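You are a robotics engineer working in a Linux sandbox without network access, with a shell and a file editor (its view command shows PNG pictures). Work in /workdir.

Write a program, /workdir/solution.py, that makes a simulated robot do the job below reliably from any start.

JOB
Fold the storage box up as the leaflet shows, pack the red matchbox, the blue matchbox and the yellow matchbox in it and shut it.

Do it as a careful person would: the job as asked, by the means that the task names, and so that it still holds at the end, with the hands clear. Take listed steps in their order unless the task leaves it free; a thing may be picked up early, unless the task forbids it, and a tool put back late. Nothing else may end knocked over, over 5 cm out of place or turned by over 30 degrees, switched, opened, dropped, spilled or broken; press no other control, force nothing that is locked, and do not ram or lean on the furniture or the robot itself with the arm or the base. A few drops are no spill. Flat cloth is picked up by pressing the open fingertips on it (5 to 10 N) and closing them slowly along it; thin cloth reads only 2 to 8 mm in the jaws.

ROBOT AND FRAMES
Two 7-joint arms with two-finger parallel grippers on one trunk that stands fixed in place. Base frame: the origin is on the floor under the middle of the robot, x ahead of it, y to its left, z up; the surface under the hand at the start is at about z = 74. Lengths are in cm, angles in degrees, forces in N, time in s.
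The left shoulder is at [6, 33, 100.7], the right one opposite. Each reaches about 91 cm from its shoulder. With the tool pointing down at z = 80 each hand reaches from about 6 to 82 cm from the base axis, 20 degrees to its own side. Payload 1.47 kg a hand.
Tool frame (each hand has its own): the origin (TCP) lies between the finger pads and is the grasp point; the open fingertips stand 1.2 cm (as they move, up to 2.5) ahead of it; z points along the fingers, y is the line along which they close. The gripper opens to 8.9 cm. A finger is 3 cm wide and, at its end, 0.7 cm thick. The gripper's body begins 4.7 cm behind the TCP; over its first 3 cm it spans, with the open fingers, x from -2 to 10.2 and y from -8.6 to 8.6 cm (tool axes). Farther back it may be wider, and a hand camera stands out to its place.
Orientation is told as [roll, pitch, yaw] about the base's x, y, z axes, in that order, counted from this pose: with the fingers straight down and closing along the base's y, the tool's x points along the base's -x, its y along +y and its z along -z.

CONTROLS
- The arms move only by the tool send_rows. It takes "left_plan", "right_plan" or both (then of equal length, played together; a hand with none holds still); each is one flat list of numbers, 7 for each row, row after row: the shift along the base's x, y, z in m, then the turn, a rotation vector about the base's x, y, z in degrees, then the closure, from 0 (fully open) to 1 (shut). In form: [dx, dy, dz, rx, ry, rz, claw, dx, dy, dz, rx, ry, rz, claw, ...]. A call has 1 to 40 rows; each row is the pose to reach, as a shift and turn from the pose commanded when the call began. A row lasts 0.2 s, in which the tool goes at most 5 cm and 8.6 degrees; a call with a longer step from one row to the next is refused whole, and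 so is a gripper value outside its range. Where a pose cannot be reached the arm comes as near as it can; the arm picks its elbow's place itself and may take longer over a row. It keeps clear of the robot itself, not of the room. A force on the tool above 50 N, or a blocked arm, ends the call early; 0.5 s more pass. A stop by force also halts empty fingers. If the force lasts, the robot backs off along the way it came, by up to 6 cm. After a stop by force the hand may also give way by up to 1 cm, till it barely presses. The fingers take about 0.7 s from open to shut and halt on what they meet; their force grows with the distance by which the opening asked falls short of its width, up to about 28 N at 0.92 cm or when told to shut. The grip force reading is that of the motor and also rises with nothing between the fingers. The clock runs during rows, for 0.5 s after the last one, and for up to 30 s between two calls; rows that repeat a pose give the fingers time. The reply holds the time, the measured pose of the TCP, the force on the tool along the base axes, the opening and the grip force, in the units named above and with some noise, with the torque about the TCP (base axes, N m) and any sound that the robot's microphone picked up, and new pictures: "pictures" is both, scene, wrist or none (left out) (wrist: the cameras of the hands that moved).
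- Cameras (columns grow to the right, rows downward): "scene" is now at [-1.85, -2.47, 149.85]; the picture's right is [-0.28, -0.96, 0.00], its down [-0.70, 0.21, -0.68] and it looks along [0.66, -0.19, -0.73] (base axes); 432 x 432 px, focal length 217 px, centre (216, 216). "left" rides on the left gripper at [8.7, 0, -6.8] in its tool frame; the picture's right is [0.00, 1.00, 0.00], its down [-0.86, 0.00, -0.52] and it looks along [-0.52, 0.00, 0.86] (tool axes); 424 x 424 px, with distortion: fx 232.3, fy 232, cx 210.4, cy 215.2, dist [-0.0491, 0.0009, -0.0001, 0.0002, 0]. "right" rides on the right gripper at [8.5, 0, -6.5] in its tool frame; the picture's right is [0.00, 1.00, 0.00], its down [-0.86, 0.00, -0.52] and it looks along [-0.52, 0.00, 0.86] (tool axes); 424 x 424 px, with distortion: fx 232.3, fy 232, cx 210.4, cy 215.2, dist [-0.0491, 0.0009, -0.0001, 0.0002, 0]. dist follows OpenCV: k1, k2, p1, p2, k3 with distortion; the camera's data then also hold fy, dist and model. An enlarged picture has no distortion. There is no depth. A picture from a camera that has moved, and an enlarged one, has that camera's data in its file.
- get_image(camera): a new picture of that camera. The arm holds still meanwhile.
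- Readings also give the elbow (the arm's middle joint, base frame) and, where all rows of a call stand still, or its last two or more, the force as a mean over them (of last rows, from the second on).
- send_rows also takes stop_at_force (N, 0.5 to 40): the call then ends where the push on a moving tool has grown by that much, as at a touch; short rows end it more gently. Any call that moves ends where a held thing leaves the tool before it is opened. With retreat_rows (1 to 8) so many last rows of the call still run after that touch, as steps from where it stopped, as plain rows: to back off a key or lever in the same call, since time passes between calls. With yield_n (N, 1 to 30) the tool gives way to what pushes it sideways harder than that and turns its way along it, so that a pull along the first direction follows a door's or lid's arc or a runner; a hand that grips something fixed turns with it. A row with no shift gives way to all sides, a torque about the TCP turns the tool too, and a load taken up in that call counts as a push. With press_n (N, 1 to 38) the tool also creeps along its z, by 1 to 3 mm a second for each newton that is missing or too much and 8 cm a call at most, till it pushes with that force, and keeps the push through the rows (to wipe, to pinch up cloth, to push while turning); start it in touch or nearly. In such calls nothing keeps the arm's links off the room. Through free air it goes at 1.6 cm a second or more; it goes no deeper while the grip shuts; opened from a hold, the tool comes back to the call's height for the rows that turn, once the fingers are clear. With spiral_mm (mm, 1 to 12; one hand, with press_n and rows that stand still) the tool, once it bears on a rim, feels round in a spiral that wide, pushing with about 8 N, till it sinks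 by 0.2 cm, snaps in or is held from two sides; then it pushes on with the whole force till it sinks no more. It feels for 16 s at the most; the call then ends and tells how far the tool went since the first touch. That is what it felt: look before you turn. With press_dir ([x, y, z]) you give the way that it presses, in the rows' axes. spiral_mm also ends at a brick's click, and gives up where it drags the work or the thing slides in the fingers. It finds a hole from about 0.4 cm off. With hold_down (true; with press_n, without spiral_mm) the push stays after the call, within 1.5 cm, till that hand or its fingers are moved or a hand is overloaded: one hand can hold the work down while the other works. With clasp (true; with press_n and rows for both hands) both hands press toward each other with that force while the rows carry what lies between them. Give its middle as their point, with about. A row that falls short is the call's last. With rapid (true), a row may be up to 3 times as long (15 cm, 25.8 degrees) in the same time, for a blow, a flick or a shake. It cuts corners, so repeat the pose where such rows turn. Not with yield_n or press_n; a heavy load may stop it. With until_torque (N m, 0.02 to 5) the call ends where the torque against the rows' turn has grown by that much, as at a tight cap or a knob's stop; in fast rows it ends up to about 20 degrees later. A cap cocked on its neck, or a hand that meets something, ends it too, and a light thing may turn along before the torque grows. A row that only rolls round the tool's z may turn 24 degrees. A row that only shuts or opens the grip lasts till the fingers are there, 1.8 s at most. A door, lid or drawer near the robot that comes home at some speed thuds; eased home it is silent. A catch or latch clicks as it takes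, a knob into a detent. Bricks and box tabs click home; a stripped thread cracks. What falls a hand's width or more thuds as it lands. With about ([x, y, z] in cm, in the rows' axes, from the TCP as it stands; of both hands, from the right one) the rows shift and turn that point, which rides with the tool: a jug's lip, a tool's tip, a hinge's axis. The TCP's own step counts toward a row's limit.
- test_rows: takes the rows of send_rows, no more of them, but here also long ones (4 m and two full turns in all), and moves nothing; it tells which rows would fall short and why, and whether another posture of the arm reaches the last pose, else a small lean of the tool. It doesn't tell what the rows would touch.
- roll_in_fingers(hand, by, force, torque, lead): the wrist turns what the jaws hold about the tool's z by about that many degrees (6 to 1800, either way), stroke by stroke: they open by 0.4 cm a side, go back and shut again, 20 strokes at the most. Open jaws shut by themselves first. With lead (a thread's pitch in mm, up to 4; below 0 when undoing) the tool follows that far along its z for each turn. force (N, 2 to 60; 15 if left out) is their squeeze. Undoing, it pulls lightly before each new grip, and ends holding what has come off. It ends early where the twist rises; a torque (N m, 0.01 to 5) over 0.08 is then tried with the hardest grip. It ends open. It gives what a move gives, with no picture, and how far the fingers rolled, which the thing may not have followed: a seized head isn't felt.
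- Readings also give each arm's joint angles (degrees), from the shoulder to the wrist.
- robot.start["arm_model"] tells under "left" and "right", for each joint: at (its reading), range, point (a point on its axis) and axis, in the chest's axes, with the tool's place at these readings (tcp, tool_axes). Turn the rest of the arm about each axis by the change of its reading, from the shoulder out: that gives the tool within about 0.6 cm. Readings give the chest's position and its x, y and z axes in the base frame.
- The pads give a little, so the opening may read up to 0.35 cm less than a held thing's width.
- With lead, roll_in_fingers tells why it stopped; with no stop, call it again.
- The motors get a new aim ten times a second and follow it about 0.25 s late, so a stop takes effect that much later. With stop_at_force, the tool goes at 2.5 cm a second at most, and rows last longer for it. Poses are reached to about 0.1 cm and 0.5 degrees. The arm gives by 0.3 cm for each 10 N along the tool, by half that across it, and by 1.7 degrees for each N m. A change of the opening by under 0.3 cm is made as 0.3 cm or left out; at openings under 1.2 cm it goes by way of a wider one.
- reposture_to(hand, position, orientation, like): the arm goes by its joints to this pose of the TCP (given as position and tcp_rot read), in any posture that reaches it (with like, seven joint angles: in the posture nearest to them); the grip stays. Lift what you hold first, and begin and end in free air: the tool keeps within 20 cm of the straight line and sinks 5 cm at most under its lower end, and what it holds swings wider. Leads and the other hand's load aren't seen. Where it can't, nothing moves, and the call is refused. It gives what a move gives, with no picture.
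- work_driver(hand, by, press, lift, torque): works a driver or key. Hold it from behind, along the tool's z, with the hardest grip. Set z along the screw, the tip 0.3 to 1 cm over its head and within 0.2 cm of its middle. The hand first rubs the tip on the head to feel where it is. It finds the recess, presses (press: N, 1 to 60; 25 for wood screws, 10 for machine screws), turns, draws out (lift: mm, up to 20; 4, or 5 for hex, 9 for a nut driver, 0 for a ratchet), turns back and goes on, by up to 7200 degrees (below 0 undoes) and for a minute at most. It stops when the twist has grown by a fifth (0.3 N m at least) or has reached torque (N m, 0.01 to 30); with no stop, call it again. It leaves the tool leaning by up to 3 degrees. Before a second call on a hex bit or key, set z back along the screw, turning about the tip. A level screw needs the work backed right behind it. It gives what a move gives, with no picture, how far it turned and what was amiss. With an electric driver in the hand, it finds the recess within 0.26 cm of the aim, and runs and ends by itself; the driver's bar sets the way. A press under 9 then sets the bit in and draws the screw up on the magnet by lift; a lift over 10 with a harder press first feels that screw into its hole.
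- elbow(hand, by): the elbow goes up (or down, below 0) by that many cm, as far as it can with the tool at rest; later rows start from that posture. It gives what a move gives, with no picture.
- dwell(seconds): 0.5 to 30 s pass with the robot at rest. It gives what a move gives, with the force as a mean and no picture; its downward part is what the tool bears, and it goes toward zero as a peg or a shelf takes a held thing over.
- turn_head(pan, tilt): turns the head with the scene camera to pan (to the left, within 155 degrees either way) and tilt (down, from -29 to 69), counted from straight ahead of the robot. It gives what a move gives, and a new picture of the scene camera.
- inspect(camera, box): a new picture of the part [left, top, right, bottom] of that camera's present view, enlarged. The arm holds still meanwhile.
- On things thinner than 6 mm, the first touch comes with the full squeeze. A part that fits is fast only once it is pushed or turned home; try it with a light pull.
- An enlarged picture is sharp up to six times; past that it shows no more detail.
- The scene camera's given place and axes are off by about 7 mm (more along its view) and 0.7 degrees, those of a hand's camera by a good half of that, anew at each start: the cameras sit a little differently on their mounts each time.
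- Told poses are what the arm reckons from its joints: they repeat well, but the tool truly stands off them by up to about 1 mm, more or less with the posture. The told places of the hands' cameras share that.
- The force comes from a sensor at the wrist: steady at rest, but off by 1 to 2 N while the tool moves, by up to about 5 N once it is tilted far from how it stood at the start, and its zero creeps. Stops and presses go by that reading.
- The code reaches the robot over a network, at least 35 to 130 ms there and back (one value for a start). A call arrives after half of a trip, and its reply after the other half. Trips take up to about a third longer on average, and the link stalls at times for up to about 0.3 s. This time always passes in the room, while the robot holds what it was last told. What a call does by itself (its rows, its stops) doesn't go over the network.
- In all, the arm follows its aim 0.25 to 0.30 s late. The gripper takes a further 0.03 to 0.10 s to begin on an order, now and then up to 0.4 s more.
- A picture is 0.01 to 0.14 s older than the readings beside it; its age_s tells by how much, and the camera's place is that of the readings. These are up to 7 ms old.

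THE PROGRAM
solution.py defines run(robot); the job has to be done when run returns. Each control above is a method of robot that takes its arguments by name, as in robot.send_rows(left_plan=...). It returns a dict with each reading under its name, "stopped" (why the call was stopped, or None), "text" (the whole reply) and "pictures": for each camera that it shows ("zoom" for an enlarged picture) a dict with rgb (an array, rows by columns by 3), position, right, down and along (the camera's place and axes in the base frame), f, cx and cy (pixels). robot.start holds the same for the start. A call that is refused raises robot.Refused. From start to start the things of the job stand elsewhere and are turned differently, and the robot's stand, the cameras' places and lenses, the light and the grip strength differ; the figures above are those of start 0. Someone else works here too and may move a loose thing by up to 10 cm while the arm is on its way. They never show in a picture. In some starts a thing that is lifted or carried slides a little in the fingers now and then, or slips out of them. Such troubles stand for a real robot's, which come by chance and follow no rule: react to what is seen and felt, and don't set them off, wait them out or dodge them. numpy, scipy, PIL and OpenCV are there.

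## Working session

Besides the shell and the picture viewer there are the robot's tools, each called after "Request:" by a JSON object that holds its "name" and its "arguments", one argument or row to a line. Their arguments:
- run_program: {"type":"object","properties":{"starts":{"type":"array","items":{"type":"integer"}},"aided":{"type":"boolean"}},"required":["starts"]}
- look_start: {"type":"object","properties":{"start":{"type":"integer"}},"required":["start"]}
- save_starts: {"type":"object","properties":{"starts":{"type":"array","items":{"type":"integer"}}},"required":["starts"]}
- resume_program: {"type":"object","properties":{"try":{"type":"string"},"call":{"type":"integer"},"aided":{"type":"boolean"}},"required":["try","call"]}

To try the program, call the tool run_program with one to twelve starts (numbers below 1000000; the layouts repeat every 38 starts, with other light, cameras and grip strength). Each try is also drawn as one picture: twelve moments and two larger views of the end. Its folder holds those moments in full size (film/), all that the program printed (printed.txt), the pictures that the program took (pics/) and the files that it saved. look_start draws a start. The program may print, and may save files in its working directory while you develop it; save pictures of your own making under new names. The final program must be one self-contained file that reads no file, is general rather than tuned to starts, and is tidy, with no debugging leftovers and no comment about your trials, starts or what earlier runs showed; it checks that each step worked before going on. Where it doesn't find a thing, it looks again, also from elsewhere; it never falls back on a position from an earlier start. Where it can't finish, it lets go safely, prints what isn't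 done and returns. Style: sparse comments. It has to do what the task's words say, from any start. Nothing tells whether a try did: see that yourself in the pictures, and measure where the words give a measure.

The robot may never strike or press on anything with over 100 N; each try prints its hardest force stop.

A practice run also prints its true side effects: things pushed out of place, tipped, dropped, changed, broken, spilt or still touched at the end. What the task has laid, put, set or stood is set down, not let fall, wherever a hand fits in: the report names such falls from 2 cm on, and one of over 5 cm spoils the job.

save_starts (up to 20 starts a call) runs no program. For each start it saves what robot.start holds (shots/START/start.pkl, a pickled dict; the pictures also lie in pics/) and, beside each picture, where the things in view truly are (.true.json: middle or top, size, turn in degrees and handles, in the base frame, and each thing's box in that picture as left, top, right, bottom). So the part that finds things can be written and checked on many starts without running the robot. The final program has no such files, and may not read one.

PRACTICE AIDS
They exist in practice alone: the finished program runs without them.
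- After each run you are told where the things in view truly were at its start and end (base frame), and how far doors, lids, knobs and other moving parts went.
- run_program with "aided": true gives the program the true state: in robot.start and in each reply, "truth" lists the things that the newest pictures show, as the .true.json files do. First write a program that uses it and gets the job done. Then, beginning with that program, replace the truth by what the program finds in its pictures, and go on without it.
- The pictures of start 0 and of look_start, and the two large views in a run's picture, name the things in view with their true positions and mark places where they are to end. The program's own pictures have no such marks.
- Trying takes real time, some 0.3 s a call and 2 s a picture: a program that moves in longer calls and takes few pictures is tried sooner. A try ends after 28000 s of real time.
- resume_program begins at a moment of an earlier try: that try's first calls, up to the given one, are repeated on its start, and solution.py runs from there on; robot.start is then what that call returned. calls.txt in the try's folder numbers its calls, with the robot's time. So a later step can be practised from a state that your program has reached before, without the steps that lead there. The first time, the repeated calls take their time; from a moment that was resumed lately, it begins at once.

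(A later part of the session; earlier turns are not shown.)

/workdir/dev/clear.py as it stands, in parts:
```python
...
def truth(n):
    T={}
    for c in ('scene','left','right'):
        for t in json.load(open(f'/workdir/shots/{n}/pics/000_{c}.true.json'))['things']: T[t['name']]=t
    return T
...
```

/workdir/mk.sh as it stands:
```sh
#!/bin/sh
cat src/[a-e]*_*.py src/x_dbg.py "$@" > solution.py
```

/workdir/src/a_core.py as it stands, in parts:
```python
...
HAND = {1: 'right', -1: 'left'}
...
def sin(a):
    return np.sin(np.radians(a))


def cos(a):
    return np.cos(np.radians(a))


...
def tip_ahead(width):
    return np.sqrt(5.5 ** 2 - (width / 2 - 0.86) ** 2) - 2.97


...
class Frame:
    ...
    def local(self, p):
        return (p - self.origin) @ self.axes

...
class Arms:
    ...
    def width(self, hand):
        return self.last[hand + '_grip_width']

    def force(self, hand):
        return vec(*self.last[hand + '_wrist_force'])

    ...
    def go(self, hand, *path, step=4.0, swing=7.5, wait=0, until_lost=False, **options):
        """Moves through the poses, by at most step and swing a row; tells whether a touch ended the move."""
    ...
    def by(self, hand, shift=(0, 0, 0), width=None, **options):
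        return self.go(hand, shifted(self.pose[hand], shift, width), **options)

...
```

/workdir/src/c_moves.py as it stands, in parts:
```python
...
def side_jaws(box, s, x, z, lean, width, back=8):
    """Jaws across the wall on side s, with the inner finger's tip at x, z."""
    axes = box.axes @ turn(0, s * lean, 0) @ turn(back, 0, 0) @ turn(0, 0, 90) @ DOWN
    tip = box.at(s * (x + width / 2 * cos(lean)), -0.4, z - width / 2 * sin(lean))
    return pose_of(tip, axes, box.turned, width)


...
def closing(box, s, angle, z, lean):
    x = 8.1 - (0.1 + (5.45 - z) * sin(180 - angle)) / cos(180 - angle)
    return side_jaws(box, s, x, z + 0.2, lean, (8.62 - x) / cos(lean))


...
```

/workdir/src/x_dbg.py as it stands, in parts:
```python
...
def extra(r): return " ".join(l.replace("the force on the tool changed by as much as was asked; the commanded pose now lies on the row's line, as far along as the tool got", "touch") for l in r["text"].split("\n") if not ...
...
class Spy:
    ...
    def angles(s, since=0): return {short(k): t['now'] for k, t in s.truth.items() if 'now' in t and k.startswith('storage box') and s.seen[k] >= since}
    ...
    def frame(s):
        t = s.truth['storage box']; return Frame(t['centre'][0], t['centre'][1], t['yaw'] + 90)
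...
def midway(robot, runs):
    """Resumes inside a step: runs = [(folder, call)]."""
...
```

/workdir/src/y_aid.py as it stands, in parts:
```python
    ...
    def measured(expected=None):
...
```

```bash
cd /workdir; cat src/e_pack.py; cat src/x_dbg.py src/y_aid.py
```

```text
class Packing(Bench):
    def reaches(self, *path):
        return 'short' not in self.robot.test_rows(**self.arms.plan('right', path))['text']

    def standing(self):
        return self.angles.get('back', 0) > 60

    def grips(self, colour, narrow=False):
        """Upright grips that keep the hand over the mat and clear of the other matchboxes and of the box."""
        (x, y, along), box, found = self.matchboxes[colour], self.box, []
        for quarter in range(-4, 5):
            yaw, size = wrap(along, 180) + 90 * quarter, MATCHBOX[1 - quarter % 2]
            q = vec(x, y, TABLE + 0.4, 0, 0, yaw, size + 2)
            if not -14 < yaw < 260 or narrow and quarter % 2 or stretch(q) > REACH:
                continue
            elbow = 5.3 + 0.37 * q[6]
            hand, fingers = ([q[:3] + tool_axes(q) @ (a, s * b, 0) for a, b in points for s in (1, -1)] for points in (
                ((10.9, 2.2), (1.5, elbow), (-1.5, elbow), (-5.5, 2.5)), [(a, q[6] / 2 + 1.0) for a in (-1.6, 0, 1.6)]))
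            if any(p[1] > self.mat.left + 2 or p[0] > self.mat.back + 4 for p in hand):
                continue
            if self.standing() and any(abs(box.local(p)[0]) < 14 and abs(box.local(p)[1]) < 8 for p in hand + fingers):
                continue
            if all(gap_to(m, p) > 0.3 for c, m in self.matchboxes.items() if c != colour for p in fingers):
                found.append((abs(yaw - (0 if narrow else 70)) + 60 * (quarter % 2) + 6 * max(bearing(q) + 8 - yaw, 0), q))
        return [q for _, q in sorted(found, key=lambda f: f[0])]

    def slide(self, colour, q, way):
        """Draws a matchbox the given way under the fingertips, which touch it at q."""
        arms = self.arms
        way = way * min(1, 9 / norm(way))
        self.travel(shifted(q, (*0.6 * way[:2], 7)), 24 if self.standing() else 14)
        arms.go('right', raised(q, 3))
        if arms.go('right', raised(q, -0.8), step=0.2, stop_at_force=1.5):
            arms.by('right', press_n=3, press_dir=[0, 0, -1], wait=2)
            arms.by('right', way * 1.08, step=0.6, press_n=3, press_dir=[0, 0, -1])
            self.matchboxes[colour][:2] += way[:2]
        arms.by('right', (0, 0, 2))
        arms.by('right', -7 * tool_axes(q)[:, 2])

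    def draw_out(self, colour):
        """Slides a matchbox toward open ground, the hand leaning away from the box or from the mat's borders."""
        mat, box = self.mat, self.box
        start = vec(*self.matchboxes[colour][:2], TABLE + MATCHBOX[2])
        p = box.local(start)
        if self.standing() and abs(p[0]) < 24 and abs(p[1]) < 16:
            return self.slide(colour, touching(box.pose(p, 24 * p[:2] / norm(p[:2]))), box.way(9 if p[0] > -9 else -9, 0, 0))
        goal = vec(min(start[0], mat.back - 6), min(start[1], mat.left - 5.5), start[2])
        while stretch(vec(*goal, 0, 0, 0, 0)) > REACH - 2.5 or norm(goal - start) < 3:
            goal[0] -= 0.5
        if start[0] > mat.back - 5.5 or start[1] < mat.left - 15:
            postures = [(*-30 * heading(yaw)[:2], yaw) for yaw in (60, 45, 30)]
        else:
            postures = [(-lean, -40 + lean / 4, 180) for lean in (0, 8, 16, 24, 30)]
        postures += [(-lean, -lean, 225) for lean in (30, 34, 38)]
        poses = [touching(vec(*start, *posture, 0)) for posture in postures]
        self.slide(colour, next((q for q in poses if stretch(q) < REACH), min(poses, key=stretch)), goal - start)

    def take(self, colour, narrow=False):
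        """Grips the matchbox where it is seen last thing; returns its size between the fingers."""
        arms = self.arms
        for attempt in range(12):
            grips = [q for q in self.grips(colour, narrow) if self.reaches(raised(q, 7), q)]
            if grips:
                q, before = grips[0], self.matchboxes[colour]
                if narrow:
                    q = vec(*q[:2], TABLE + 1.0, -LEAN * cos(q[5]), -LEAN * sin(q[5]), *q[5:])
                self.travel(raised(q, 5), 24 if attempt else 16)
                seen = self.spot(self.view(), colour, before, 4)
                change = self.matchboxes[colour] - before
                if seen and norm(change[:2]) < 1.2 and abs(wrap(change[2], 180)) < 12:
                    q += (*change[:2], 0, 0, 0, wrap(change[2], 180), 0)
                    if self.close_on(q):
                        return q[6] - 2
            else:
                self.locate(colour)
                if not any(self.reaches(raised(q, 7), q) for q in self.grips(colour, narrow)):
                    self.draw_out(colour)
            self.locate(colour)
        raise Trouble('the %s matchbox could not be gripped' % colour)

    def close_on(self, q):
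        arms, size = self.arms, q[6] - 2
        arms.go('right', raised(q, 2.2))
        if not arms.go('right', q, step=0.5, stop_at_force=6):
            arms.by('right', width=size - 0.6, wait=4)
            if self.holds(size):
                return True
            arms.by('right', width=size + 2, wait=2)
        arms.by('right', (0, 0, 5))
        return False

    def holds(self, size):
        return size - 0.45 < self.arms.width('right') < size + 0.35

    def carry(self, colour, size, *path):
        """Tells whether the matchbox came along; if not, looks where it lies."""
        arms = self.arms
        for q in (raised(arms.pose['right'], 2.4), *path):
            arms.go('right', q, step=3, until_lost=True)
            if not self.holds(size):
                self.matchboxes[colour][:2] = arms.pose['right'][:2]
                arms.by('right', width=size + 0.5, wait=2)
                arms.by('right', (0, 0, 8))
                self.locate(colour)
                return False
        return True

    def set_down(self, q, size, room):
        arms = self.arms
        arms.go('right', raised(q, -0.6), step=0.25, stop_at_force=3)
        arms.by('right', width=size + room, wait=3)

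    def park(self, colour, place):
        arms = self.arms
        for _ in range(4):
            size = self.take(colour)
            q = arms.pose['right']
            yaw = min((a for a in range(0, 181, 90) if (a % 180 == 0) == (size < 4.5)), key=lambda a: abs(a - q[5]))
            goal = vec(*place, q[2], 0, 0, yaw, q[6])
            side = vec(q[0], min(q[1], self.mat.left - 14), q[2] + 2.4, *q[3:])
            if self.carry(colour, size, side, raised(goal, 2.4)):
                self.set_down(goal, size, 2)
                arms.by('right', (0, 0, 5))
                if not self.spot(self.view(), colour, place, 4):
                    self.locate(colour)
                return
        raise Trouble('the %s matchbox keeps slipping' % colour)

    def slot(self):
        """X, Y and the height of a free place in the box; failing that, the top of a matchbox."""
        def room(x):
            rim = [self.box.at(x + a, -0.4 + b, 0) for a in (-2.5, 0, 2.5) for b in (-2.7, -1.3, 0, 1.3, 2.7)]
            return min([gap_to(self.matchboxes[c], p) for c in self.packed for p in rim] + [1])

        x = next((x for x in (-4.6, 4.6) if room(x) > 0.3), max(np.arange(-4.6, 4.7, 0.1), key=room))
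        if room(x) > -0.25:
            return x, -0.4, 0
        x, y, _ = min((self.box.local(vec(*self.matchboxes[c][:2], 0)) for c in self.packed), key=lambda p: abs(p[1]))
        return np.clip(x, -4.6, 4.6), np.clip(y, -1.5, 0.3), MATCHBOX[2]

    def put_in(self, colour):
        arms, box = self.arms, self.box
        self.rest(1, 0)
        size = self.take(colour, True)
        q, (x, y, z) = arms.pose['right'], self.slot()
        s = np.sign(box.local(q[:3])[0])
        goal = box.pose((x, y, z + q[2] - TABLE + THICK + abs(x) / 25), (-1.3 * x, -LEAN), 0, q[6])
        beside = box.pose((19 * s, -2, 3.4), (0, -LEAN), 0, q[6])
        if self.carry(colour, size, beside, shifted(beside, box.way(-5 * s, 0, 4.4)), shifted(goal, box.way(0, -0.8, 6.6 - z)),
                      shifted(goal, box.way(0, -0.3, 2.2))):
            self.set_down(goal, size, 0.5)
            arms.by('right', box.way(0, -1, 8), step=2)
            self.matchboxes[colour] = vec(*goal[:2], box.turned)

    def pack(self, colour):
        """Puts the matchbox in, till it is seen inside and clear of where the wings and the tuck go down."""
        for _ in range(7):
            x, y, along = self.matchboxes[colour]
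            p, skew = self.box.local(vec(x, y, TABLE + THICK + MATCHBOX[2])), along - self.box.turned
            half = abs(vec((sin(skew), cos(skew)), (cos(skew), sin(skew)))) @ MATCHBOX[:2] / 2
            way = np.clip(p[:2], half - (7.3, 4.6), (7.3, 9) - half) - p[:2]
            if abs(p[0]) > 8 or abs(p[1]) > HALF:
                self.put_in(colour)
            elif way.any():
                q = self.box.pose((p[0], min(p[1], 0.6), p[2] + 0.2), (-p[0], -LEAN))
                self.slide(colour, q, self.box.way(*(way + 0.5 * np.sign(way)), 0))
            else:
                self.packed.append(colour)
                return
            view = self.look()
            for c in self.packed:
                self.spot(view, c, self.box.origin, 6)
            if not self.spot(view, colour, self.matchboxes[colour], 8):
                self.locate(colour)
        raise Trouble('the %s matchbox did not come to lie in the box' % colour)


class Job(Folding, Packing):
    def work_place(self):
        """Where both hands reach the box and the left one stays clear of the things beside the mat."""
        mat = self.mat
        turned = np.clip(5 + 0.48 * (47 - mat.edge), 5, 15)
        x = max(mat.edge + 6.2 + 8.6 * sin(turned), 36.5)
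        return Frame(x, min(-26 - 0.38 * (54 - x), mat.left - 21), turned)

    def clear_mat(self):
        """Sets the matchboxes aside on the right, those last that have to be slid out first."""
        x, y, _ = self.work_place().origin
        places, later = [(x - 4 + 8 * k, y - 37) for k in range(3)], []
        for colour in sorted(COLOURS, key=lambda c: self.matchboxes[c][1]):
            if self.grips(colour):
                self.park(colour, places.pop())
            else:
                later.append(colour)
        if later:
            self.bring(Frame(self.mat.edge + 8.5, self.mat.left - 24, 0), 2, 8)
        for colour in later:
            self.park(colour, places.pop())

    def let_loose(self):
        for hand in HAND.values():
            try:
                self.arms.draw_back(hand)
            except (Trouble, self.robot.Refused) as trouble:
                print(trouble)

    def attempt(self, step):
        try:
            step()
        except Trouble as trouble:
            print('Starting a step again because %s.' % trouble)
            self.let_loose()

    def fold(self, step, expected, slack):
        """Repeats the step till the folds are seen to stand within slack degrees of what is expected."""
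        for _ in range(3):
            self.move_box()
            self.attempt(step)
            self.look(expected)
            if all(self.angles[name] > angle - slack for name, angle in expected.items()):
                return
        raise Trouble('the fold does not stay')

    def raise_front(self):
        """The front wall is raised from below, where it overhangs the table's edge."""
        self.bring(Frame(max(self.mat.edge + 6.5, 30), self.mat.left - 16, 0), 0.5, 4)
        self.front_wall()

    def move_box(self):
        """Takes the box by its front wall, where that stands free, to the work place."""
        if self.angles.get('front', 0) < 74 or self.angles.get('lid', 0) > 10:
            return
        goal = self.work_place()
        for _ in range(4):
            if norm(self.box.origin - goal.origin) < 2 and abs(self.box.turned - goal.turned) < 3.5:
                return
            self.attempt(partial(self.carry_box, goal))
            self.look()
        raise Trouble('the box could not be moved')

    def lock(self, s):
        """Repeats the roll till both tabs have clicked; a wall that isn't locked springs out again."""
        clicks = self.arms.clicks
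        for _ in range(3):
            self.move_box()
            self.attempt(partial(self.inner_wall, s))
            locked = self.arms.clicks >= clicks + 2
            parts = dict.fromkeys(('outer', 'top', 'inner', 'front ear', 'back ear'), 90) if locked else dict(outer=46, top=58, inner=38)
            self.angles.update({HAND[s] + ' ' + part: angle for part, angle in parts.items()})
            self.look()
            if locked:
                return
        raise Trouble('the tabs do not go into their slots')

    def close_lid(self):
        self.angles['tuck'] = 88
        self.fold(self.shut, {'lid': 90}, 5)

    def steps(self):
        def fold(name, step, s, angle, slack):
            return 'fold the ' + name, lambda: self.fold(lambda: step(*s), {name: angle}, slack)

        return [('find the things', self.survey), ('set the matchboxes aside', self.clear_mat),
                fold('front', self.raise_front, (), 86, 12), fold('back', self.back_wall, (), 82, 12),
                *[fold(HAND[s] + ' back ear', self.back_ear, (s,), 85, 16) for s in (-1, 1)],
                *[fold(HAND[s] + ' front ear', self.front_ear, (s,), 86, 16) for s in (-1, 1)],
                *[fold(HAND[s] + ' outer', self.outer_wall, (s,), 47, 18) for s in (1, -1)],
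                *[('lock the %s wall' % HAND[s], partial(self.lock, s)) for s in (-1, 1)],
                *[('pack the %s matchbox' % colour, partial(self.pack, colour)) for colour in COLOURS],
                fold('right wing', self.wing, (1,), 92, 14), fold('tuck', self.tuck, (), 62, 14), fold('left wing', self.wing, (-1,), 92, 14),
                ('shut the lid', self.close_lid)]


def run(robot):
    job = Job(robot)
    steps = job.steps()
    for k, (_, step) in enumerate(steps):
        try:
            step()
        except (Trouble, robot.Refused) as trouble:
            job.let_loose()
            print('Stopped because %s. Not done: %s.' % (trouble, ', '.join(name for name, _ in steps[k:])))
            return
    print('The box is folded, packed and shut.')


import pickle, os, time, traceback
np.set_printoptions(precision=2, suppress=True, linewidth=200)
KNOWN = ('t:', 'left_', 'right_', 'chest', 'head pan')
NAMES = dict(FW='front', BW='back', L='lid', TF='tuck', **{h[0].upper() + k: h + ' ' + v for h in ('left', 'right') for k, v in dict(FE='front ear', BE='back ear', OW='outer', WT='top', IW='inner', LW='wing').items()})
SHORT = {v: k for k, v in NAMES.items()}
def extra(r): return " ".join(l.replace("the force on the tool changed by as much as was asked; the commanded pose now lies on the row's line, as far along as the tool got", "touch") for l in r["text"].split("\n") if not l.startswith(KNOWN) and "joints allow" not in l and "stops so far" not in l)[:260]
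def short(n): return ''.join(w[0] for w in n[12:].split()).upper()
class Spy:
    def __init__(s, robot, n=0):
        s.r, s.n, s.start, s.Refused, s.truth, s.log, s.seen, s.tag = robot, n, robot.start, robot.Refused, {}, [], {}, ''
        s.out = open('trace.txt', 'w'); s.job = None; s.joints = []; s.note(robot.start)
    def note(s, r):
        for t in r.get('truth', []) or []: s.truth[t['name']] = t; s.seen[t['name']] = s.n
    def tell(s, *a): s.out.write(' '.join(map(str, a)) + '\n'); s.out.flush()
    def __getattr__(s, name):
        f = getattr(s.r, name)
        def call(**kw):
            s.n += 1; r = f(**kw); s.note(r); e = extra(r)
            if name == 'send_rows':
                h = 'left' if 'left_plan' in kw else 'right'
                F = s.job.box if s.job and s.job.box else Frame(0, 0, 90)
                ax = Rotation.from_euler('xyz', r[h + '_tcp_rot'], degrees=True).as_matrix() @ DOWN
                tip = r[h + '_position'] + ax[:, 2] * tip_ahead(r[h + '_grip_width'])
                s.tell('%d %s t%.0f %s tip%s F%s w%.2f %s' % (s.n, s.tag, r['t'], h[0], F.local(tip).round(1), (r[h + '_wrist_force'] @ F.axes).round(1), r[h + '_grip_width'], s.news() + e[-90:]))
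                s.joints.append((s.n, s.tag, h, r[h + '_joint angles'], r[h + '_elbow'], tip, ax))
                if e.strip() and not e.endswith('touch') and 'left the tool' not in e: s.tell('!!', s.n, s.tag, h[0], e)
            if name == 'reposture_to': s.tell('%d %s t%.0f reposture %s %s %s' % (s.n, s.tag, r['t'], kw['hand'], r[kw['hand'] + '_joint angles'], e))
            return r
        return call
    def angles(s, since=0): return {short(k): t['now'] for k, t in s.truth.items() if 'now' in t and k.startswith('storage box') and s.seen[k] >= since}
    def news(s):
        a = s.angles(); t = s.truth.get('storage box'); old = s.__dict__.setdefault('old', {})
        if t: a.update(x=t['centre'][0] * 5, y=t['centre'][1] * 5, yaw=t['yaw'] + 90, tilt=t['tilt'])
        d = {k: v for k, v in a.items() if abs(v - old.get(k, 0)) > .9}; old.update(d)
        out = ' '.join('%s=%.1f' % (k, v / 5) if k in 'xy' else '%s=%.0f' % (k, v) for k, v in d.items()) + ' '
        for c in COLOURS:
            t = s.truth.get(c + ' matchbox')
            if t:
                v = vec(*t['centre'], t['yaw'] / 20, t['tilt'] / 20)
                if norm(v - old.get(c, 0)) > .25: old[c] = v; out += '%s%s/%.0f/%.0f ' % (c[0], t['centre'], t['yaw'], t['tilt'])
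        return out
    def frame(s):
        t = s.truth['storage box']; return Frame(t['centre'][0], t['centre'][1], t['yaw'] + 90)
    def snap(s, c=None, half=42):
        pic = SCENE; c = s.job.box.origin + vec(2, 0, 3) if c is None else c
        d = c - pic['position']; z = d @ pic['along']
        u, v = pic['cx'] + pic['f'] * (d @ pic['right']) / z, pic['cy'] + pic['f'] * (d @ pic['down']) / z
        return s.inspect(camera='scene', box=[int(u - half), int(v - half), int(u - half) + 2 * half, int(v - half) + 2 * half])
SCENE = {}
def freeze(v): return ('F', *v.origin[:2], v.turned) if isinstance(v, Frame) else v
def thaw(v): return Frame(*v[1:]) if isinstance(v, tuple) and len(v) == 4 and isinstance(v[0], str) and v[0] == 'F' else v
def begin(robot, state=None):
    spy = Spy(robot); job = Job(spy); spy.job = job
    if state:
        d = pickle.load(open('/workdir/runs/%s/state_%d.pkl' % state, 'rb')); spy.n = state[1]; spy.step = d.pop('step')
        SCENE.update(d.pop('scene')); spy.truth.update({**d.pop('truth'), **spy.truth}); spy.seen = {k: 0 for k in spy.truth}; job.arms.pose = d.pop('pose')
        for k, v in d.items(): setattr(job, k, thaw(v))
    else: spy.step = 0; SCENE.update({k: v for k, v in robot.start['pictures']['scene'].items() if k != 'rgb'})
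    rows = job.arms.rows
    def logged(hand, path, *a):
        out = rows(hand, path, *a); spy.log += [(spy.n + 1, spy.tag, hand, q) for q in out]; return out
    job.arms.rows = logged
    return spy, job
def mark(spy, tag, step):
    job = spy.job; spy.tag = tag
    d = {k: freeze(v) for k, v in vars(job).items() if k not in ('robot', 'arms') and not callable(v)}
    pickle.dump(dict(d, pose=job.arms.pose, scene=SCENE, truth=spy.truth, step=step), open('state_%d.pkl' % spy.n, 'wb'))
    pickle.dump(spy.joints, open('joints.pkl', 'wb')); pickle.dump(spy.log, open('poses.pkl', 'wb'))
    spy.tell('#', spy.n, tag, 't%.0f' % job.arms.last['t'])
def midway(robot, runs):
    """Resumes inside a step: runs = [(folder, call)]."""
    def last(run, call):
        J = [j for j in pickle.load(open('/workdir/runs/%s/joints.pkl' % run, 'rb')) if j[0] <= call and j[2] == 'right']
        return norm(vec(*J[-1][3]) - robot.start['right_joint angles'])
    run, call = min(runs, key=lambda r: last(*r))
    n = max(k for k in (int(f[6:-4]) for f in os.listdir('/workdir/runs/' + run) if f.startswith('state_')) if k <= call)
    spy, job = begin(robot, (run, n)); spy.n = call; spy.tag = TAGS[spy.step]
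    for k, tag, hand, q in pickle.load(open('/workdir/runs/%s/poses.pkl' % run, 'rb')):
        if k <= call: job.arms.pose[hand] = q
    watch(spy, job)
    return spy, job
TAGS = 'survey park front back beL beR feL feR outR outL inL inR pack1 pack2 pack3 wingR tuck wingL shut'.split()
def watch(spy, job):
    view, measure, spot = job.view, job.measure, job.spot
    def saved():
        v = view()
        pickle.dump(dict(tag=spy.tag, pics=[v.picture], truth=dict(spy.truth), angles=spy.angles(spy.n), mount=job.mount, gains=job.gains, box=freeze(job.box), known=dict(job.angles), expected=spy.__dict__.get('expected')), open('look_%03d.pkl' % spy.n, 'wb'))
        return v
    def measured(expected=None):
        n = spy.n; spy.expected = expected
        try: return measure(expected)
        finally:
            spy.expected = None
            if 'storage box' in spy.truth:
                t, A = spy.frame(), spy.angles(n)
                spy.tell('@', spy.n, spy.tag, 'box', job.box.origin[:2].round(1), '%.0f' % job.box.turned, 'err', (job.box.origin - t.origin)[:2].round(1), '%.0f' % (job.box.turned - t.turned),
                         ' '.join('%s=%.0f/%s' % (SHORT[k], a, '%.0f' % A[SHORT[k]] if SHORT[k] in A else '?') for k, a in job.angles.items()))
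    def spotted(v, colour, near, half):
        ok = spot(v, colour, near, half); t = spy.truth.get(colour + ' matchbox')
        if t: spy.tell('@', spy.n, spy.tag, 'spot', colour, ok, 'true', t['centre'], t['yaw'], t['tilt'], *(['err', (job.matchboxes[colour][:2] - t['centre'][:2]).round(2), '%.0f' % wrap(job.matchboxes[colour][2] - t['yaw'], 180)] if ok else []))
        return ok
    job.view, job.measure, job.spot = saved, measured, spotted
def run(robot):
    state = STATE and min(STATE, key=lambda s: norm(pickle.load(open('/workdir/runs/%s/state_%d.pkl' % s, 'rb'))['pose']['right'][:2] - robot.start['right_position'][:2]))
    spy, job = begin(robot, state); watch(spy, job)
    steps = job.steps()
    for k in range(spy.step, TAGS.index(TO) + 1):
        mark(spy, TAGS[k], k)
        try: steps[k][1]()
        except (Trouble, robot.Refused) as trouble:
            print('STOP', spy.n, TAGS[k], trouble); spy.tell(traceback.format_exc())
            if job.box: spy.snap()
            job.let_loose(); break
        if k == 0 and 'glue pot' in spy.truth:
            x, y = spy.truth['glue pot']['centre'][:2]; m = job.mat
            spy.tell('@ mat err', (vec(m.edge, m.back, m.left, m.right) - (x - 21.5, x + 17.5, y - 6.2, y - 56.5)).round(1), 'mount', job.mount, 'gains', job.gains, 'box', (job.box.origin - spy.frame().origin).round(2), job.box.turned - spy.frame().turned,
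                     *[(c, (job.matchboxes[c][:2] - spy.truth[c + ' matchbox']['centre'][:2]).round(1)) for c in COLOURS if c + ' matchbox' in spy.truth])
    mark(spy, 'end', k + 1); print('end', spy.n, TAGS[k], 't%.0f' % job.arms.last['t'])
```

```bash
cd /workdir; cat src/b1_card.py; grep -n "^def \|^class " src/b2_see.py; sed -n '/^def measure_box/,/^def find_mat/p' src/b2_see.py; cat dev/inner.py; cat dev/kin.py | head -60
```

```text
# ---------------------------------------------------------------- the card

THICK, HALF = 0.17, 5.35


def mirrored(half):
    return half + [(-x, y) for x, y in half[::-1]]


def make_panels():
    """name: parent, the way from its crease outward, the crease's place along that way, flat outline."""
    notch = [(1.05 * cos(a), -10.7 + 1.05 * sin(a)) for a in (0, 30, 60)]
    corner = [(5.13 + 2.2 * cos(a), 23.95 + 2.2 * sin(a)) for a in (0, 30, 60, 90)]
    panels = {'floor': (None, None, 0, mirrored([(8.57, -5.35), (8.57, 5.35)])),
              'front': ('floor', (0, -1), 5.35, mirrored([(8.35, -5.35), (8.35, -10.7)] + notch)),
              'back': ('floor', (0, 1), 5.35, mirrored([(8.35, 5.35), (8.35, 10.8)])),
              'lid': ('back', (0, 1), 10.8, mirrored([(7.8, 10.8), (7.8, 21.2)])),
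              'tuck': ('lid', (0, 1), 21.2, mirrored([(7.33, 21.2)] + corner))}
    ear = [(8.35, 10.47), (10.9, 10.47), (13.33, 9.0), (13.33, 5.95), (12.98, 5.6), (8.35, 5.6)]
    wing = [(7.8, 11.0), (9.3, 11.6), (11, 13.3), (12.35, 15.4), (12.35, 19.25), (7.8, 20.8)]
    for s, side in HAND.items():
        for name, parent, crease, outline in (
                ('front ear', 'front', 8.35, [(x, -y) for x, y in ear]), ('back ear', 'back', 8.35, ear), ('wing', 'lid', 7.8, wing),
                ('outer', 'floor', 8.57, [(8.57, -5.4), (14, -5.4), (14, 5.4), (8.57, 5.4)]),
                ('top', side + ' outer', 14, [(14, -5.1), (14.47, -5.1), (14.47, 5.1), (14, 5.1)]),
                ('inner', side + ' top', 14.47, [(14.47, -4.85), (19.73, -4.85), (19.73, 4.85), (14.47, 4.85)])):
            panels[side + ' ' + name] = parent, (s, 0), crease, [(s * x, y) for x, y in outline]
    return panels


PANELS = make_panels()


def folded(angles):
    """Each panel's turn and shift from the flat blank, in the box frame."""
    placed = {}
    for name, (parent, way, crease, _) in PANELS.items():
        if parent is None:
            placed[name] = np.eye(3), np.zeros(3)
            continue
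        a, (x, y) = np.radians(angles.get(name, 0)), way
        cross = np.array([[0, 0, -x], [0, 0, -y], [x, y, 0]])
        fold = np.eye(3) + np.sin(a) * cross + (1 - np.cos(a)) * cross @ cross
        hinge, (axes, shift) = vec(x * crease, y * crease, THICK / 2), placed[parent]
        placed[name] = axes @ fold, shift + axes @ (hinge - fold @ hinge)
    return placed
4:def outline_marks():
22:class View:
65:def tinted(rgb, name):
71:def best_match(layers, scale, turns):
85:def flat_panel(x, y):
89:def find_mat(views, near):
101:def find_matchbox(view, mat, colour, near, half, labelled=True):
126:def placed(box, angles):
134:def carried(axes, shifts, marks, offset=0, height=THICK / 2):
140:def panel_at(view, axes, shifts, pixels):
149:def find_box(view, guess, angles, half, turns):
162:def card_gains(views, box):
170:def find_edges(view, box, angles, reach):
197:def fit(views, box, angles, free, reaches, mount=None):
225:def borne_out(view, box, angles):
230:def best_angle(view, box, angles, name):
238:def measure_box(view, box, angles, doubtful=()):
def measure_box(view, box, angles, doubtful=()):
    """The place and the folds of the box, or None; the doubtful folds are tried over their whole range."""
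    locked = [side for side in HAND.values() if angles.get(side + ' inner') == 90]
    free = [name for name in angles if name.split()[0] not in locked or 'wing' in name]
    for _ in range(2):
        box, found, _ = fit([view], box, angles, [name for name in free if name == 'back'], (10, 6, 3))
        for name in doubtful:
            found[name] = best_angle(view, box, found, name)
        box, found, _ = fit([view], box, found, free, (3, 2.5, 2))
        if borne_out(view, box, found):
            return box, found
        box = find_box(view, box, angles, 40, np.arange(-32, 33, 4)) or box
    return None
import sys,re
for run in sys.argv[1:]:
    A={}; out=[]; on=False
    for line in open('runs/%s/trace.txt'%run):
        m=re.match(r'(\d+) (\w+) t\d+ ([lr]) tip\[(.*?)\] F\[(.*?)\] w(\S+) (.*)',line)
        if not m: continue
        A.update({k:v for k,v in re.findall(r'(\w+)=(-?[\d.]+)',m[7])})
        if m[2] not in('inL','inR') or m[3]!=m[2][2].lower(): continue
        S=m[2][2]; tip=[float(v) for v in m[4].split()]; F=[float(v) for v in m[5].split()]; w=float(m[6])
        if 6<abs(tip[0])<9.5 and tip[2]<7.2 and abs(tip[1]+.4)<1:
            out.append('%s/%s/%s w%.1f x%.1f f%.0f%s'%(A.get(S+'OW'),A.get(S+'WT'),A.get(S+'IW'),w,abs(tip[0]),F[0],' CLICK' if 'click' in line else '')); on=(m[1],m[2])
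        elif on and abs(tip[0])>15: print(run,on,' | '.join(out)); out=[]; on=False
import sys; sys.path.insert(0,'dev'); sys.path.insert(0,'.')
import pickle,numpy as np
from scipy.spatial.transform import Rotation as R
np.set_printoptions(precision=1,suppress=True,linewidth=200)
M=pickle.load(open('/workdir/shots/15/start.pkl','rb'))['arm_model']
def fk(h,j):
    m=M[h]; A=np.eye(3); t=np.zeros(3); P=[];Z=[]
    for k in range(7):
        p=np.array(m['point'][k]); a=np.array(m['axis'][k]); a/=np.linalg.norm(a)
        P.append(A@p+t); Z.append(A@a)
        B=R.from_rotvec(a*np.radians(j[k]-m['at'][k])).as_matrix(); t=t+A@(p-B@p); A=A@B
    return A@m['tcp']+t+(0,0,100.7),A@np.array(m['tool_axes']).T,np.array(P)+(0,0,100.7),np.array(Z)
def ik(h,j,p,A,bias=0,n=30):
    j=np.array(j,float)
    for _ in range(n):
        q,B,P,Z=fk(h,j); e=np.r_[(p-q)/30,R.from_matrix(A@B.T).as_rotvec()]
        J=np.r_[np.cross(Z,q-P).T/30,Z.T]; Ji=J.T@np.linalg.inv(J@J.T+1e-4*np.eye(6))
        g=np.zeros(7); g[2]=-np.radians(j[2])*bias
        d=Ji@e+(np.eye(7)-Ji@J)@g; j+=np.degrees(d)*min(1,.3/max(abs(d).max(),1e-9))
        if abs(d).max()<1e-3: break
    return j,np.linalg.norm(e)
if __name__=='__main__':
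    print(M['right'])
    for n in range(20):
        d=pickle.load(open(f'shots/{n}/start.pkl','rb'))
        print(n,np.array(d['left_position']),np.array(d['left_joint angles']),np.array(d['right_position']),np.array(d['right_joint angles']))
```

```bash
cd /workdir; python dev/inner.py 060_start16 060_start19 060_start15 060_start3 060_start14 060_start1; awk '$1>=326 && $1<=346' runs/060_start16/trace.txt | cut -c1-200; echo; awk '$1>=425 && $1<=445' runs/060_start19/trace.txt | cut -c1-200
```

```text
060_start16 ('340', 'inL') 88/97/10 w2.9 x7.5 f0 | 88/100/28 w3.8 x6.8 f0 | 89/100/45 w3.1 x7.1 f1 | 89/100/54 w2.5 x7.3 f0 | 89/100/62 w2.0 x7.7 f1 | 89/87/82 w1.6 x8.0 f0 | 89/74/105 w0.8 x8.3 f2 | 89/74/105 w0.8 x8.3 f3 | 89/73/106 w2.5 x8.3 f0 | 89/73/106 w0.0 x8.2 f-0 | 89/73/106 w0.0 x8.2 f-0
060_start19 ('361', 'inL') 90/98/7 w2.9 x7.5 f1 | 90/103/25 w3.9 x6.9 f1 | 90/103/40 w3.1 x7.1 f1 | 90/103/52 w2.5 x7.4 f-0 | 90/103/58 w2.0 x7.5 f0 | 90/94/71 w1.8 x7.8 f1 | 90/74/105 w0.8 x8.3 f1 | 90/74/105 w0.8 x8.3 f1 | 90/73/106 w2.5 x8.4 f1 | 90/73/106 w0.0 x8.2 f0 | 90/73/106 w0.0 x8.1 f-1
060_start19 ('407', 'inL') 90/73/104 w3.1 x7.6 f-0 | 90/73/104 w3.7 x6.9 f1 | 90/73/104 w3.1 x7.1 f0 | 90/73/104 w2.6 x7.4 f0 | 90/73/104 w1.9 x7.7 f0 | 90/73/104 w1.4 x7.9 f0 | 90/73/106 w0.7 x8.3 f3 | 90/76/104 w0.7 x8.3 f4 | 90/80/99 w2.5 x8.4 f1 | 90/80/99 w0.0 x8.3 f0 | 90/88/91 w0.0 x8.2 f-0 CLICK
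060_start19 ('439', 'inR') 90/94/9 w3.0 x7.6 f1 | 90/104/22 w3.7 x7.0 f2 | 90/104/39 w3.0 x7.2 f1 | 90/104/39 w3.0 x7.2 f2 | 90/104/49 w2.7 x7.4 f2 | 90/104/58 w2.0 x7.6 f1 | 89/94/71 w1.7 x7.8 f-1 | 89/74/104 w0.8 x8.3 f2 | 89/74/104 w0.8 x8.3 f2 | 89/74/105 w2.5 x8.2 f-0 | 89/74/105 w0.0 x8.2 f-0 | 89/74/105 w0.0 x8.3 f0
060_start15 ('335', 'inL') 90/92/8 w3.0 x7.6 f-0 | 90/104/21 w3.7 x6.9 f-2 | 90/104/40 w3.0 x7.1 f-2 | 90/104/50 w2.6 x7.4 f-1 | 90/104/58 w2.0 x7.6 f-2 | 89/91/75 w1.7 x7.9 f-1 | 89/85/95 w0.7 x8.3 f-0 | 89/88/92 w0.7 x8.3 f-1 | 89/88/92 w2.5 x8.3 f0 | 89/88/92 w0.0 x8.2 f1 | 90/89/90 w0.0 x7.9 f0 CLICK
060_start15 ('376', 'inR') 90/96/9 w3.0 x7.5 f-1 | 90/104/24 w3.7 x6.8 f-1 | 90/104/40 w3.1 x7.0 f-1 | 90/104/51 w2.6 x7.3 f-0 | 90/104/58 w2.0 x7.6 f-3 | 89/93/73 w1.7 x7.8 f-5 | 89/89/91 w0.7 x8.3 f-3 CLICK | 89/89/91 w0.7 x8.3 f-3 | 89/89/91 w2.5 x8.3 f-1
060_start3 ('346', 'inL') 90/95/8 w2.9 x7.5 f-1 | 90/103/25 w3.7 x6.9 f-1 | 90/103/41 w2.9 x7.1 f-1 | 90/103/52 w2.5 x7.4 f-1 | 89/99/65 w2.0 x7.7 f-3 | 89/78/96 w1.2 x8.0 f-3 | 89/74/106 w0.7 x8.4 f-2 | 89/74/106 w0.7 x8.3 f-3 | 89/81/98 w2.5 x8.1 f0 | 89/81/98 w0.0 x8.2 f0 | 90/88/91 w0.0 x8.1 f-2 CLICK
060_start3 ('382', 'inR') 89/96/8 w2.8 x7.5 f0 | 90/103/25 w3.6 x6.9 f-1 | 90/103/40 w3.2 x7.1 f-1 | 90/103/52 w2.4 x7.3 f-1 | 90/103/58 w2.0 x7.5 f-2 | 89/85/85 w1.4 x7.9 f-3 | 89/77/104 w0.7 x8.3 f-4 | 89/82/98 w0.7 x8.3 f-4 | 89/84/95 w2.5 x8.3 f-0 | 89/84/95 w0.0 x8.2 f-0 | 89/88/91 w0.0 x8.2 f-0 CLICK
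060_start14 ('349', 'inL') 90/94/8 w3.0 x7.5 f1 | 90/104/25 w3.6 x6.9 f0 | 90/104/40 w3.1 x7.2 f1 | 90/104/50 w2.6 x7.4 f0 | 90/104/58 w2.0 x7.6 f0 | 89/93/74 w1.7 x7.8 f-1 | 89/89/91 w0.7 x8.3 f-0 | 89/89/91 w0.7 x8.3 f-0 | 89/89/91 w0.7 x8.4 f1 | 89/89/91 w2.5 x8.3 f0
060_start14 ('384', 'inR') 90/94/10 w3.0 x7.5 f1 | 90/104/23 w3.7 x6.9 f2 | 90/104/38 w3.1 x7.1 f1 | 90/104/50 w2.6 x7.3 f2 | 90/104/58 w2.0 x7.5 f1 | 89/92/74 w1.7 x7.8 f-2 | 89/85/94 w0.8 x8.3 f1 | 89/85/94 w0.8 x8.3 f0 | 89/85/94 w0.8 x8.3 f0 | 89/85/94 w2.5 x8.3 f0 | 89/85/93 w0.0 x8.2 f0 | 89/88/91 w0.0 x8.2 f0 CLICK
060_start1 ('379', 'inL') 88/95/11 w2.9 x7.5 f-1 | 90/101/29 w3.6 x6.9 f0 | 90/101/44 w2.9 x7.1 f0 | 90/101/53 w2.6 x7.4 f0 | 90/101/61 w2.0 x7.7 f0 | 90/74/103 w1.4 x8.0 f-0 | 90/74/103 w1.4 x7.9 f-0 | 90/74/106 w0.7 x8.3 f1 | 90/74/105 w0.7 x8.3 f1 | 90/80/99 w2.5 x8.3 f0 | 90/80/99 w0.0 x8.2 f-0 | 90/88/91 w0.0 x8.1 f-3 CLICK
060_start1 ('415', 'inR') 89/95/9 w2.8 x7.6 f-0 | 90/104/24 w3.6 x6.8 f-0 | 90/104/40 w3.2 x7.1 f-1 | 90/104/50 w2.6 x7.3 f-1 | 90/104/58 w2.0 x7.6 f-2 | 89/94/71 w1.7 x7.8 f-4 | 89/75/105 w0.7 x8.3 f-2 | 89/81/99 w0.7 x8.3 f-2 | 89/83/96 w2.6 x8.3 f-0 | 89/83/96 w0.0 x8.2 f-0 | 89/88/91 w0.0 x8.2 f-0 CLICK
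326 inL t631 l tip[-22.   -4.9  16.9] F[0.3 0.3 0.4] w0.00  
327 inL t635 l tip[-17.4  -0.3   3.3] F[0.2 0.8 0.4] w0.00  
328 inL t637 l tip[-12.2  -0.4   6.4] F[-0.1  0.7  0.7] w4.20 LIW=2 LWT=3 LFE=88 LOW=78 
329 inL t640 l tip[-7.5 -0.4  4.3] F[ 0.5 -0.3  1.8] w2.88 LIW=10 LWT=97 LFE=89 LOW=88 LBE=89 
330 inL t643 l tip[-6.8 -0.5  2.7] F[ 0.3 -0.1  1.7] w3.84 LIW=28 LWT=100 
331 inL t644 l tip[-7.1 -0.4  1.9] F[0.7 0.5 1.4] w3.09 LIW=45 LOW=89 
332 inL t645 l tip[-7.3 -0.4  1.4] F[ 0.3 -0.5  1.1] w2.55 LIW=54 
333 inL t646 l tip[-7.7 -0.3  1.1] F[0.9 0.2 1. ] w2.01 LIW=62 
334 inL t648 l tip[-8.  -0.4  1.1] F[0.  0.8 0.8] w1.56 LIW=82 LWT=87 y=-27.4 
335 inL t649 l tip[-8.3 -0.4  1.1] F[2.5 0.4 1.8] w0.75 LIW=105 LWT=74 
336 inL t655 l tip[-8.3 -0.4  1.1] F[2.6 0.1 2. ] w0.75  
337 inL t657 l tip[-8.3 -0.4  1.1] F[0.1 0.2 0.4] w2.52 LIW=106 LWT=73 
338 inL t658 l tip[-8.4 -0.4  7.7] F[0.1 0.4 0.7] w2.52  
339 inL t659 l tip[-8.2 -0.4  6.9] F[-0.1  0.2  0.5] w0.00  
340 inL t662 l tip[-8.2 -0.3  5.8] F[-0.4 -0.2  2. ] w0.00  stopped in row 10 (left hand): touch
341 inL t664 l tip[-8.3 -0.5  8.7] F[0.1 0.2 0.5] w0.00  
342 inL t664 l tip[-8.2 -0.4 12.7] F[-0.1  0.3  0.9] w0.00  
343 inL t666 r tip[ 8.   5.8 12.4] F[0.  1.3 0.1] w5.01 L=1 
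344 inL t667 r tip[12.1  5.3 20.4] F[ 0.1  1.  -0.4] w5.01  
345 inL t670 l tip[-22.   -4.9  17.1] F[0.2 0.6 0.3] w0.00  
346 inL t671 r tip[22.1 -5.  17.1] F[-0.   1.1 -0.3] w0.00  

425 inR t851 r tip[17.3 -0.4  3.4] F[-0.4 -0.5 -0.4] w0.00 ROW=45 
426 inR t853 r tip[12.1 -0.4  6.6] F[-0.1 -0.3 -0.5] w4.21 RFE=89 ROW=80 RWT=3 RIW=2 RBE=89 
427 inR t857 r tip[ 7.6 -0.4  4.3] F[1.1 0.8 1.4] w2.95 RFE=90 ROW=90 RWT=94 RIW=9 RBE=90 
428 inR t859 r tip[ 7.  -0.4  2.9] F[2.3 0.3 3.4] w3.67 RWT=104 RIW=22 
429 inR t861 r tip[ 7.2 -0.3  2.2] F[0.7 0.3 0.3] w3.02 RIW=39 w 4 (right hand): the held thing left the tool; the commanded pose is now the measured one
430 inR t862 r tip[ 7.2 -0.3  2.1] F[ 2.1 -0.7  3.1] w2.99  
431 inR t863 r tip[ 7.4 -0.4  1.5] F[ 2.3 -0.3  3.2] w2.66 RIW=49 
432 inR t864 r tip[ 7.6 -0.3  1.4] F[1.3 0.  6. ] w2.05 RIW=58 
433 inR t865 r tip[ 7.8 -0.3  1.4] F[-0.6 -0.3  6. ] w1.73 ROW=89 RWT=94 RIW=71 
434 inR t866 r tip[ 8.3 -0.3  1.4] F[ 2.  -0.8  4.9] w0.79 RWT=74 RIW=104 
435 inR t873 r tip[ 8.3 -0.3  1.4] F[ 2.2 -0.5  6.8] w0.76  
436 inR t876 r tip[ 8.2 -0.5  1. ] F[-0.1 -0.1 -0.3] w2.52 RIW=105 
437 inR t876 r tip[ 8.2 -0.5  7.5] F[-0.  -0.2 -0.5] w2.52  
438 inR t878 r tip[ 8.2 -0.4  7. ] F[-0.1 -0.3 -0.3] w0.00  
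439 inR t880 r tip[ 8.3 -0.4  5.8] F[ 0.2 -0.   0.9] w0.00  stopped in row 10 (right hand): touch
440 inR t881 r tip[ 8.2 -0.4  8.7] F[-0.3 -0.4  0. ] w0.00  
441 inR t882 r tip[ 8.2 -0.4 12.7] F[-0.1 -0.4 -0.1] w0.00 BW=88 
442 inR t883 l tip[-3.8 -5.6  2.1] F[0.7 0.3 0. ] w3.02  
443 inR t884 l tip[-3.9 -5.6 10.1] F[ 0.3 -0.  -0.3] w3.02  
444 inR t886 l tip[-22.1  -5.   17. ] F[ 0.8 -0.3  0. ] w0.00  
445 inR t887 r tip[21.9 -5.1 17. ] F[-0.3 -0.2 -0.1] w0.00  
```

```bash
cd /workdir; cat > src/t2.py <<'EOF'
def run(robot):
    spy, job = midway(robot, [('060_start16', 331), ('060_start19', 430)])
    s = -1 if spy.tag == 'inL' else 1
    arms, box, hand = job.arms, job.box, HAND[s]; S = hand[0].upper()
    def say(t):
        A = spy.angles(); o, w, i = A[S + 'OW'], A[S + 'WT'], A[S + 'IW']
        x = 8.57 + 5.43 * cos(o) + 0.47 * cos(o + w) + 5.4 * cos(o + w + i); z = .085 + 5.43 * sin(o) + 0.47 * sin(o + w) + 5.26 * sin(o + w + i)
        T = spy.frame(); p, ax = arms.measured(hand); tip = T.local(p + ax[:, 2] * tip_ahead(arms.width(hand)))
        print(t, o, w, i, 'foot %.2f %.2f' % (x, z), 'ears', A[S + 'FE'], A[S + 'BE'], 'FW', A['FW'], 'BW', A['BW'], 'w', arms.width(hand), 'tip', tip, 'F', (arms.force(hand) @ box.axes).round(1), 'tilt', spy.truth['storage box']['tilt'], 'yaw %.1f' % (T.turned - box.turned), extra(arms.last)[-20:])
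    say('start')
    for angle, z, lean in ((155, 1.3, 4), (163, 1.0, 2), (171, 1.0, 2), (180, 1.0, 2)):
        arms.go(hand, closing(box, s, angle, z, lean), step=0.4, swing=4, wait=2); say(angle)
    arms.by(hand, width=0, wait=5); say('shut')
    arms.by(hand, width=2.5, wait=3); say('open')
    for lean in (0, -2, -4, 4, 6):
        arms.go(hand, side_jaws(box, s, 8.35 - 0.75, 1.2, lean, 1.5), wait=1)
        arms.by(hand, width=0, wait=5); say('lean %d' % lean)
        arms.by(hand, width=1.5, wait=3); say('  open')
EOF
./mk.sh src/y_aid.py src/t2.py
```

```text
(no output)
```

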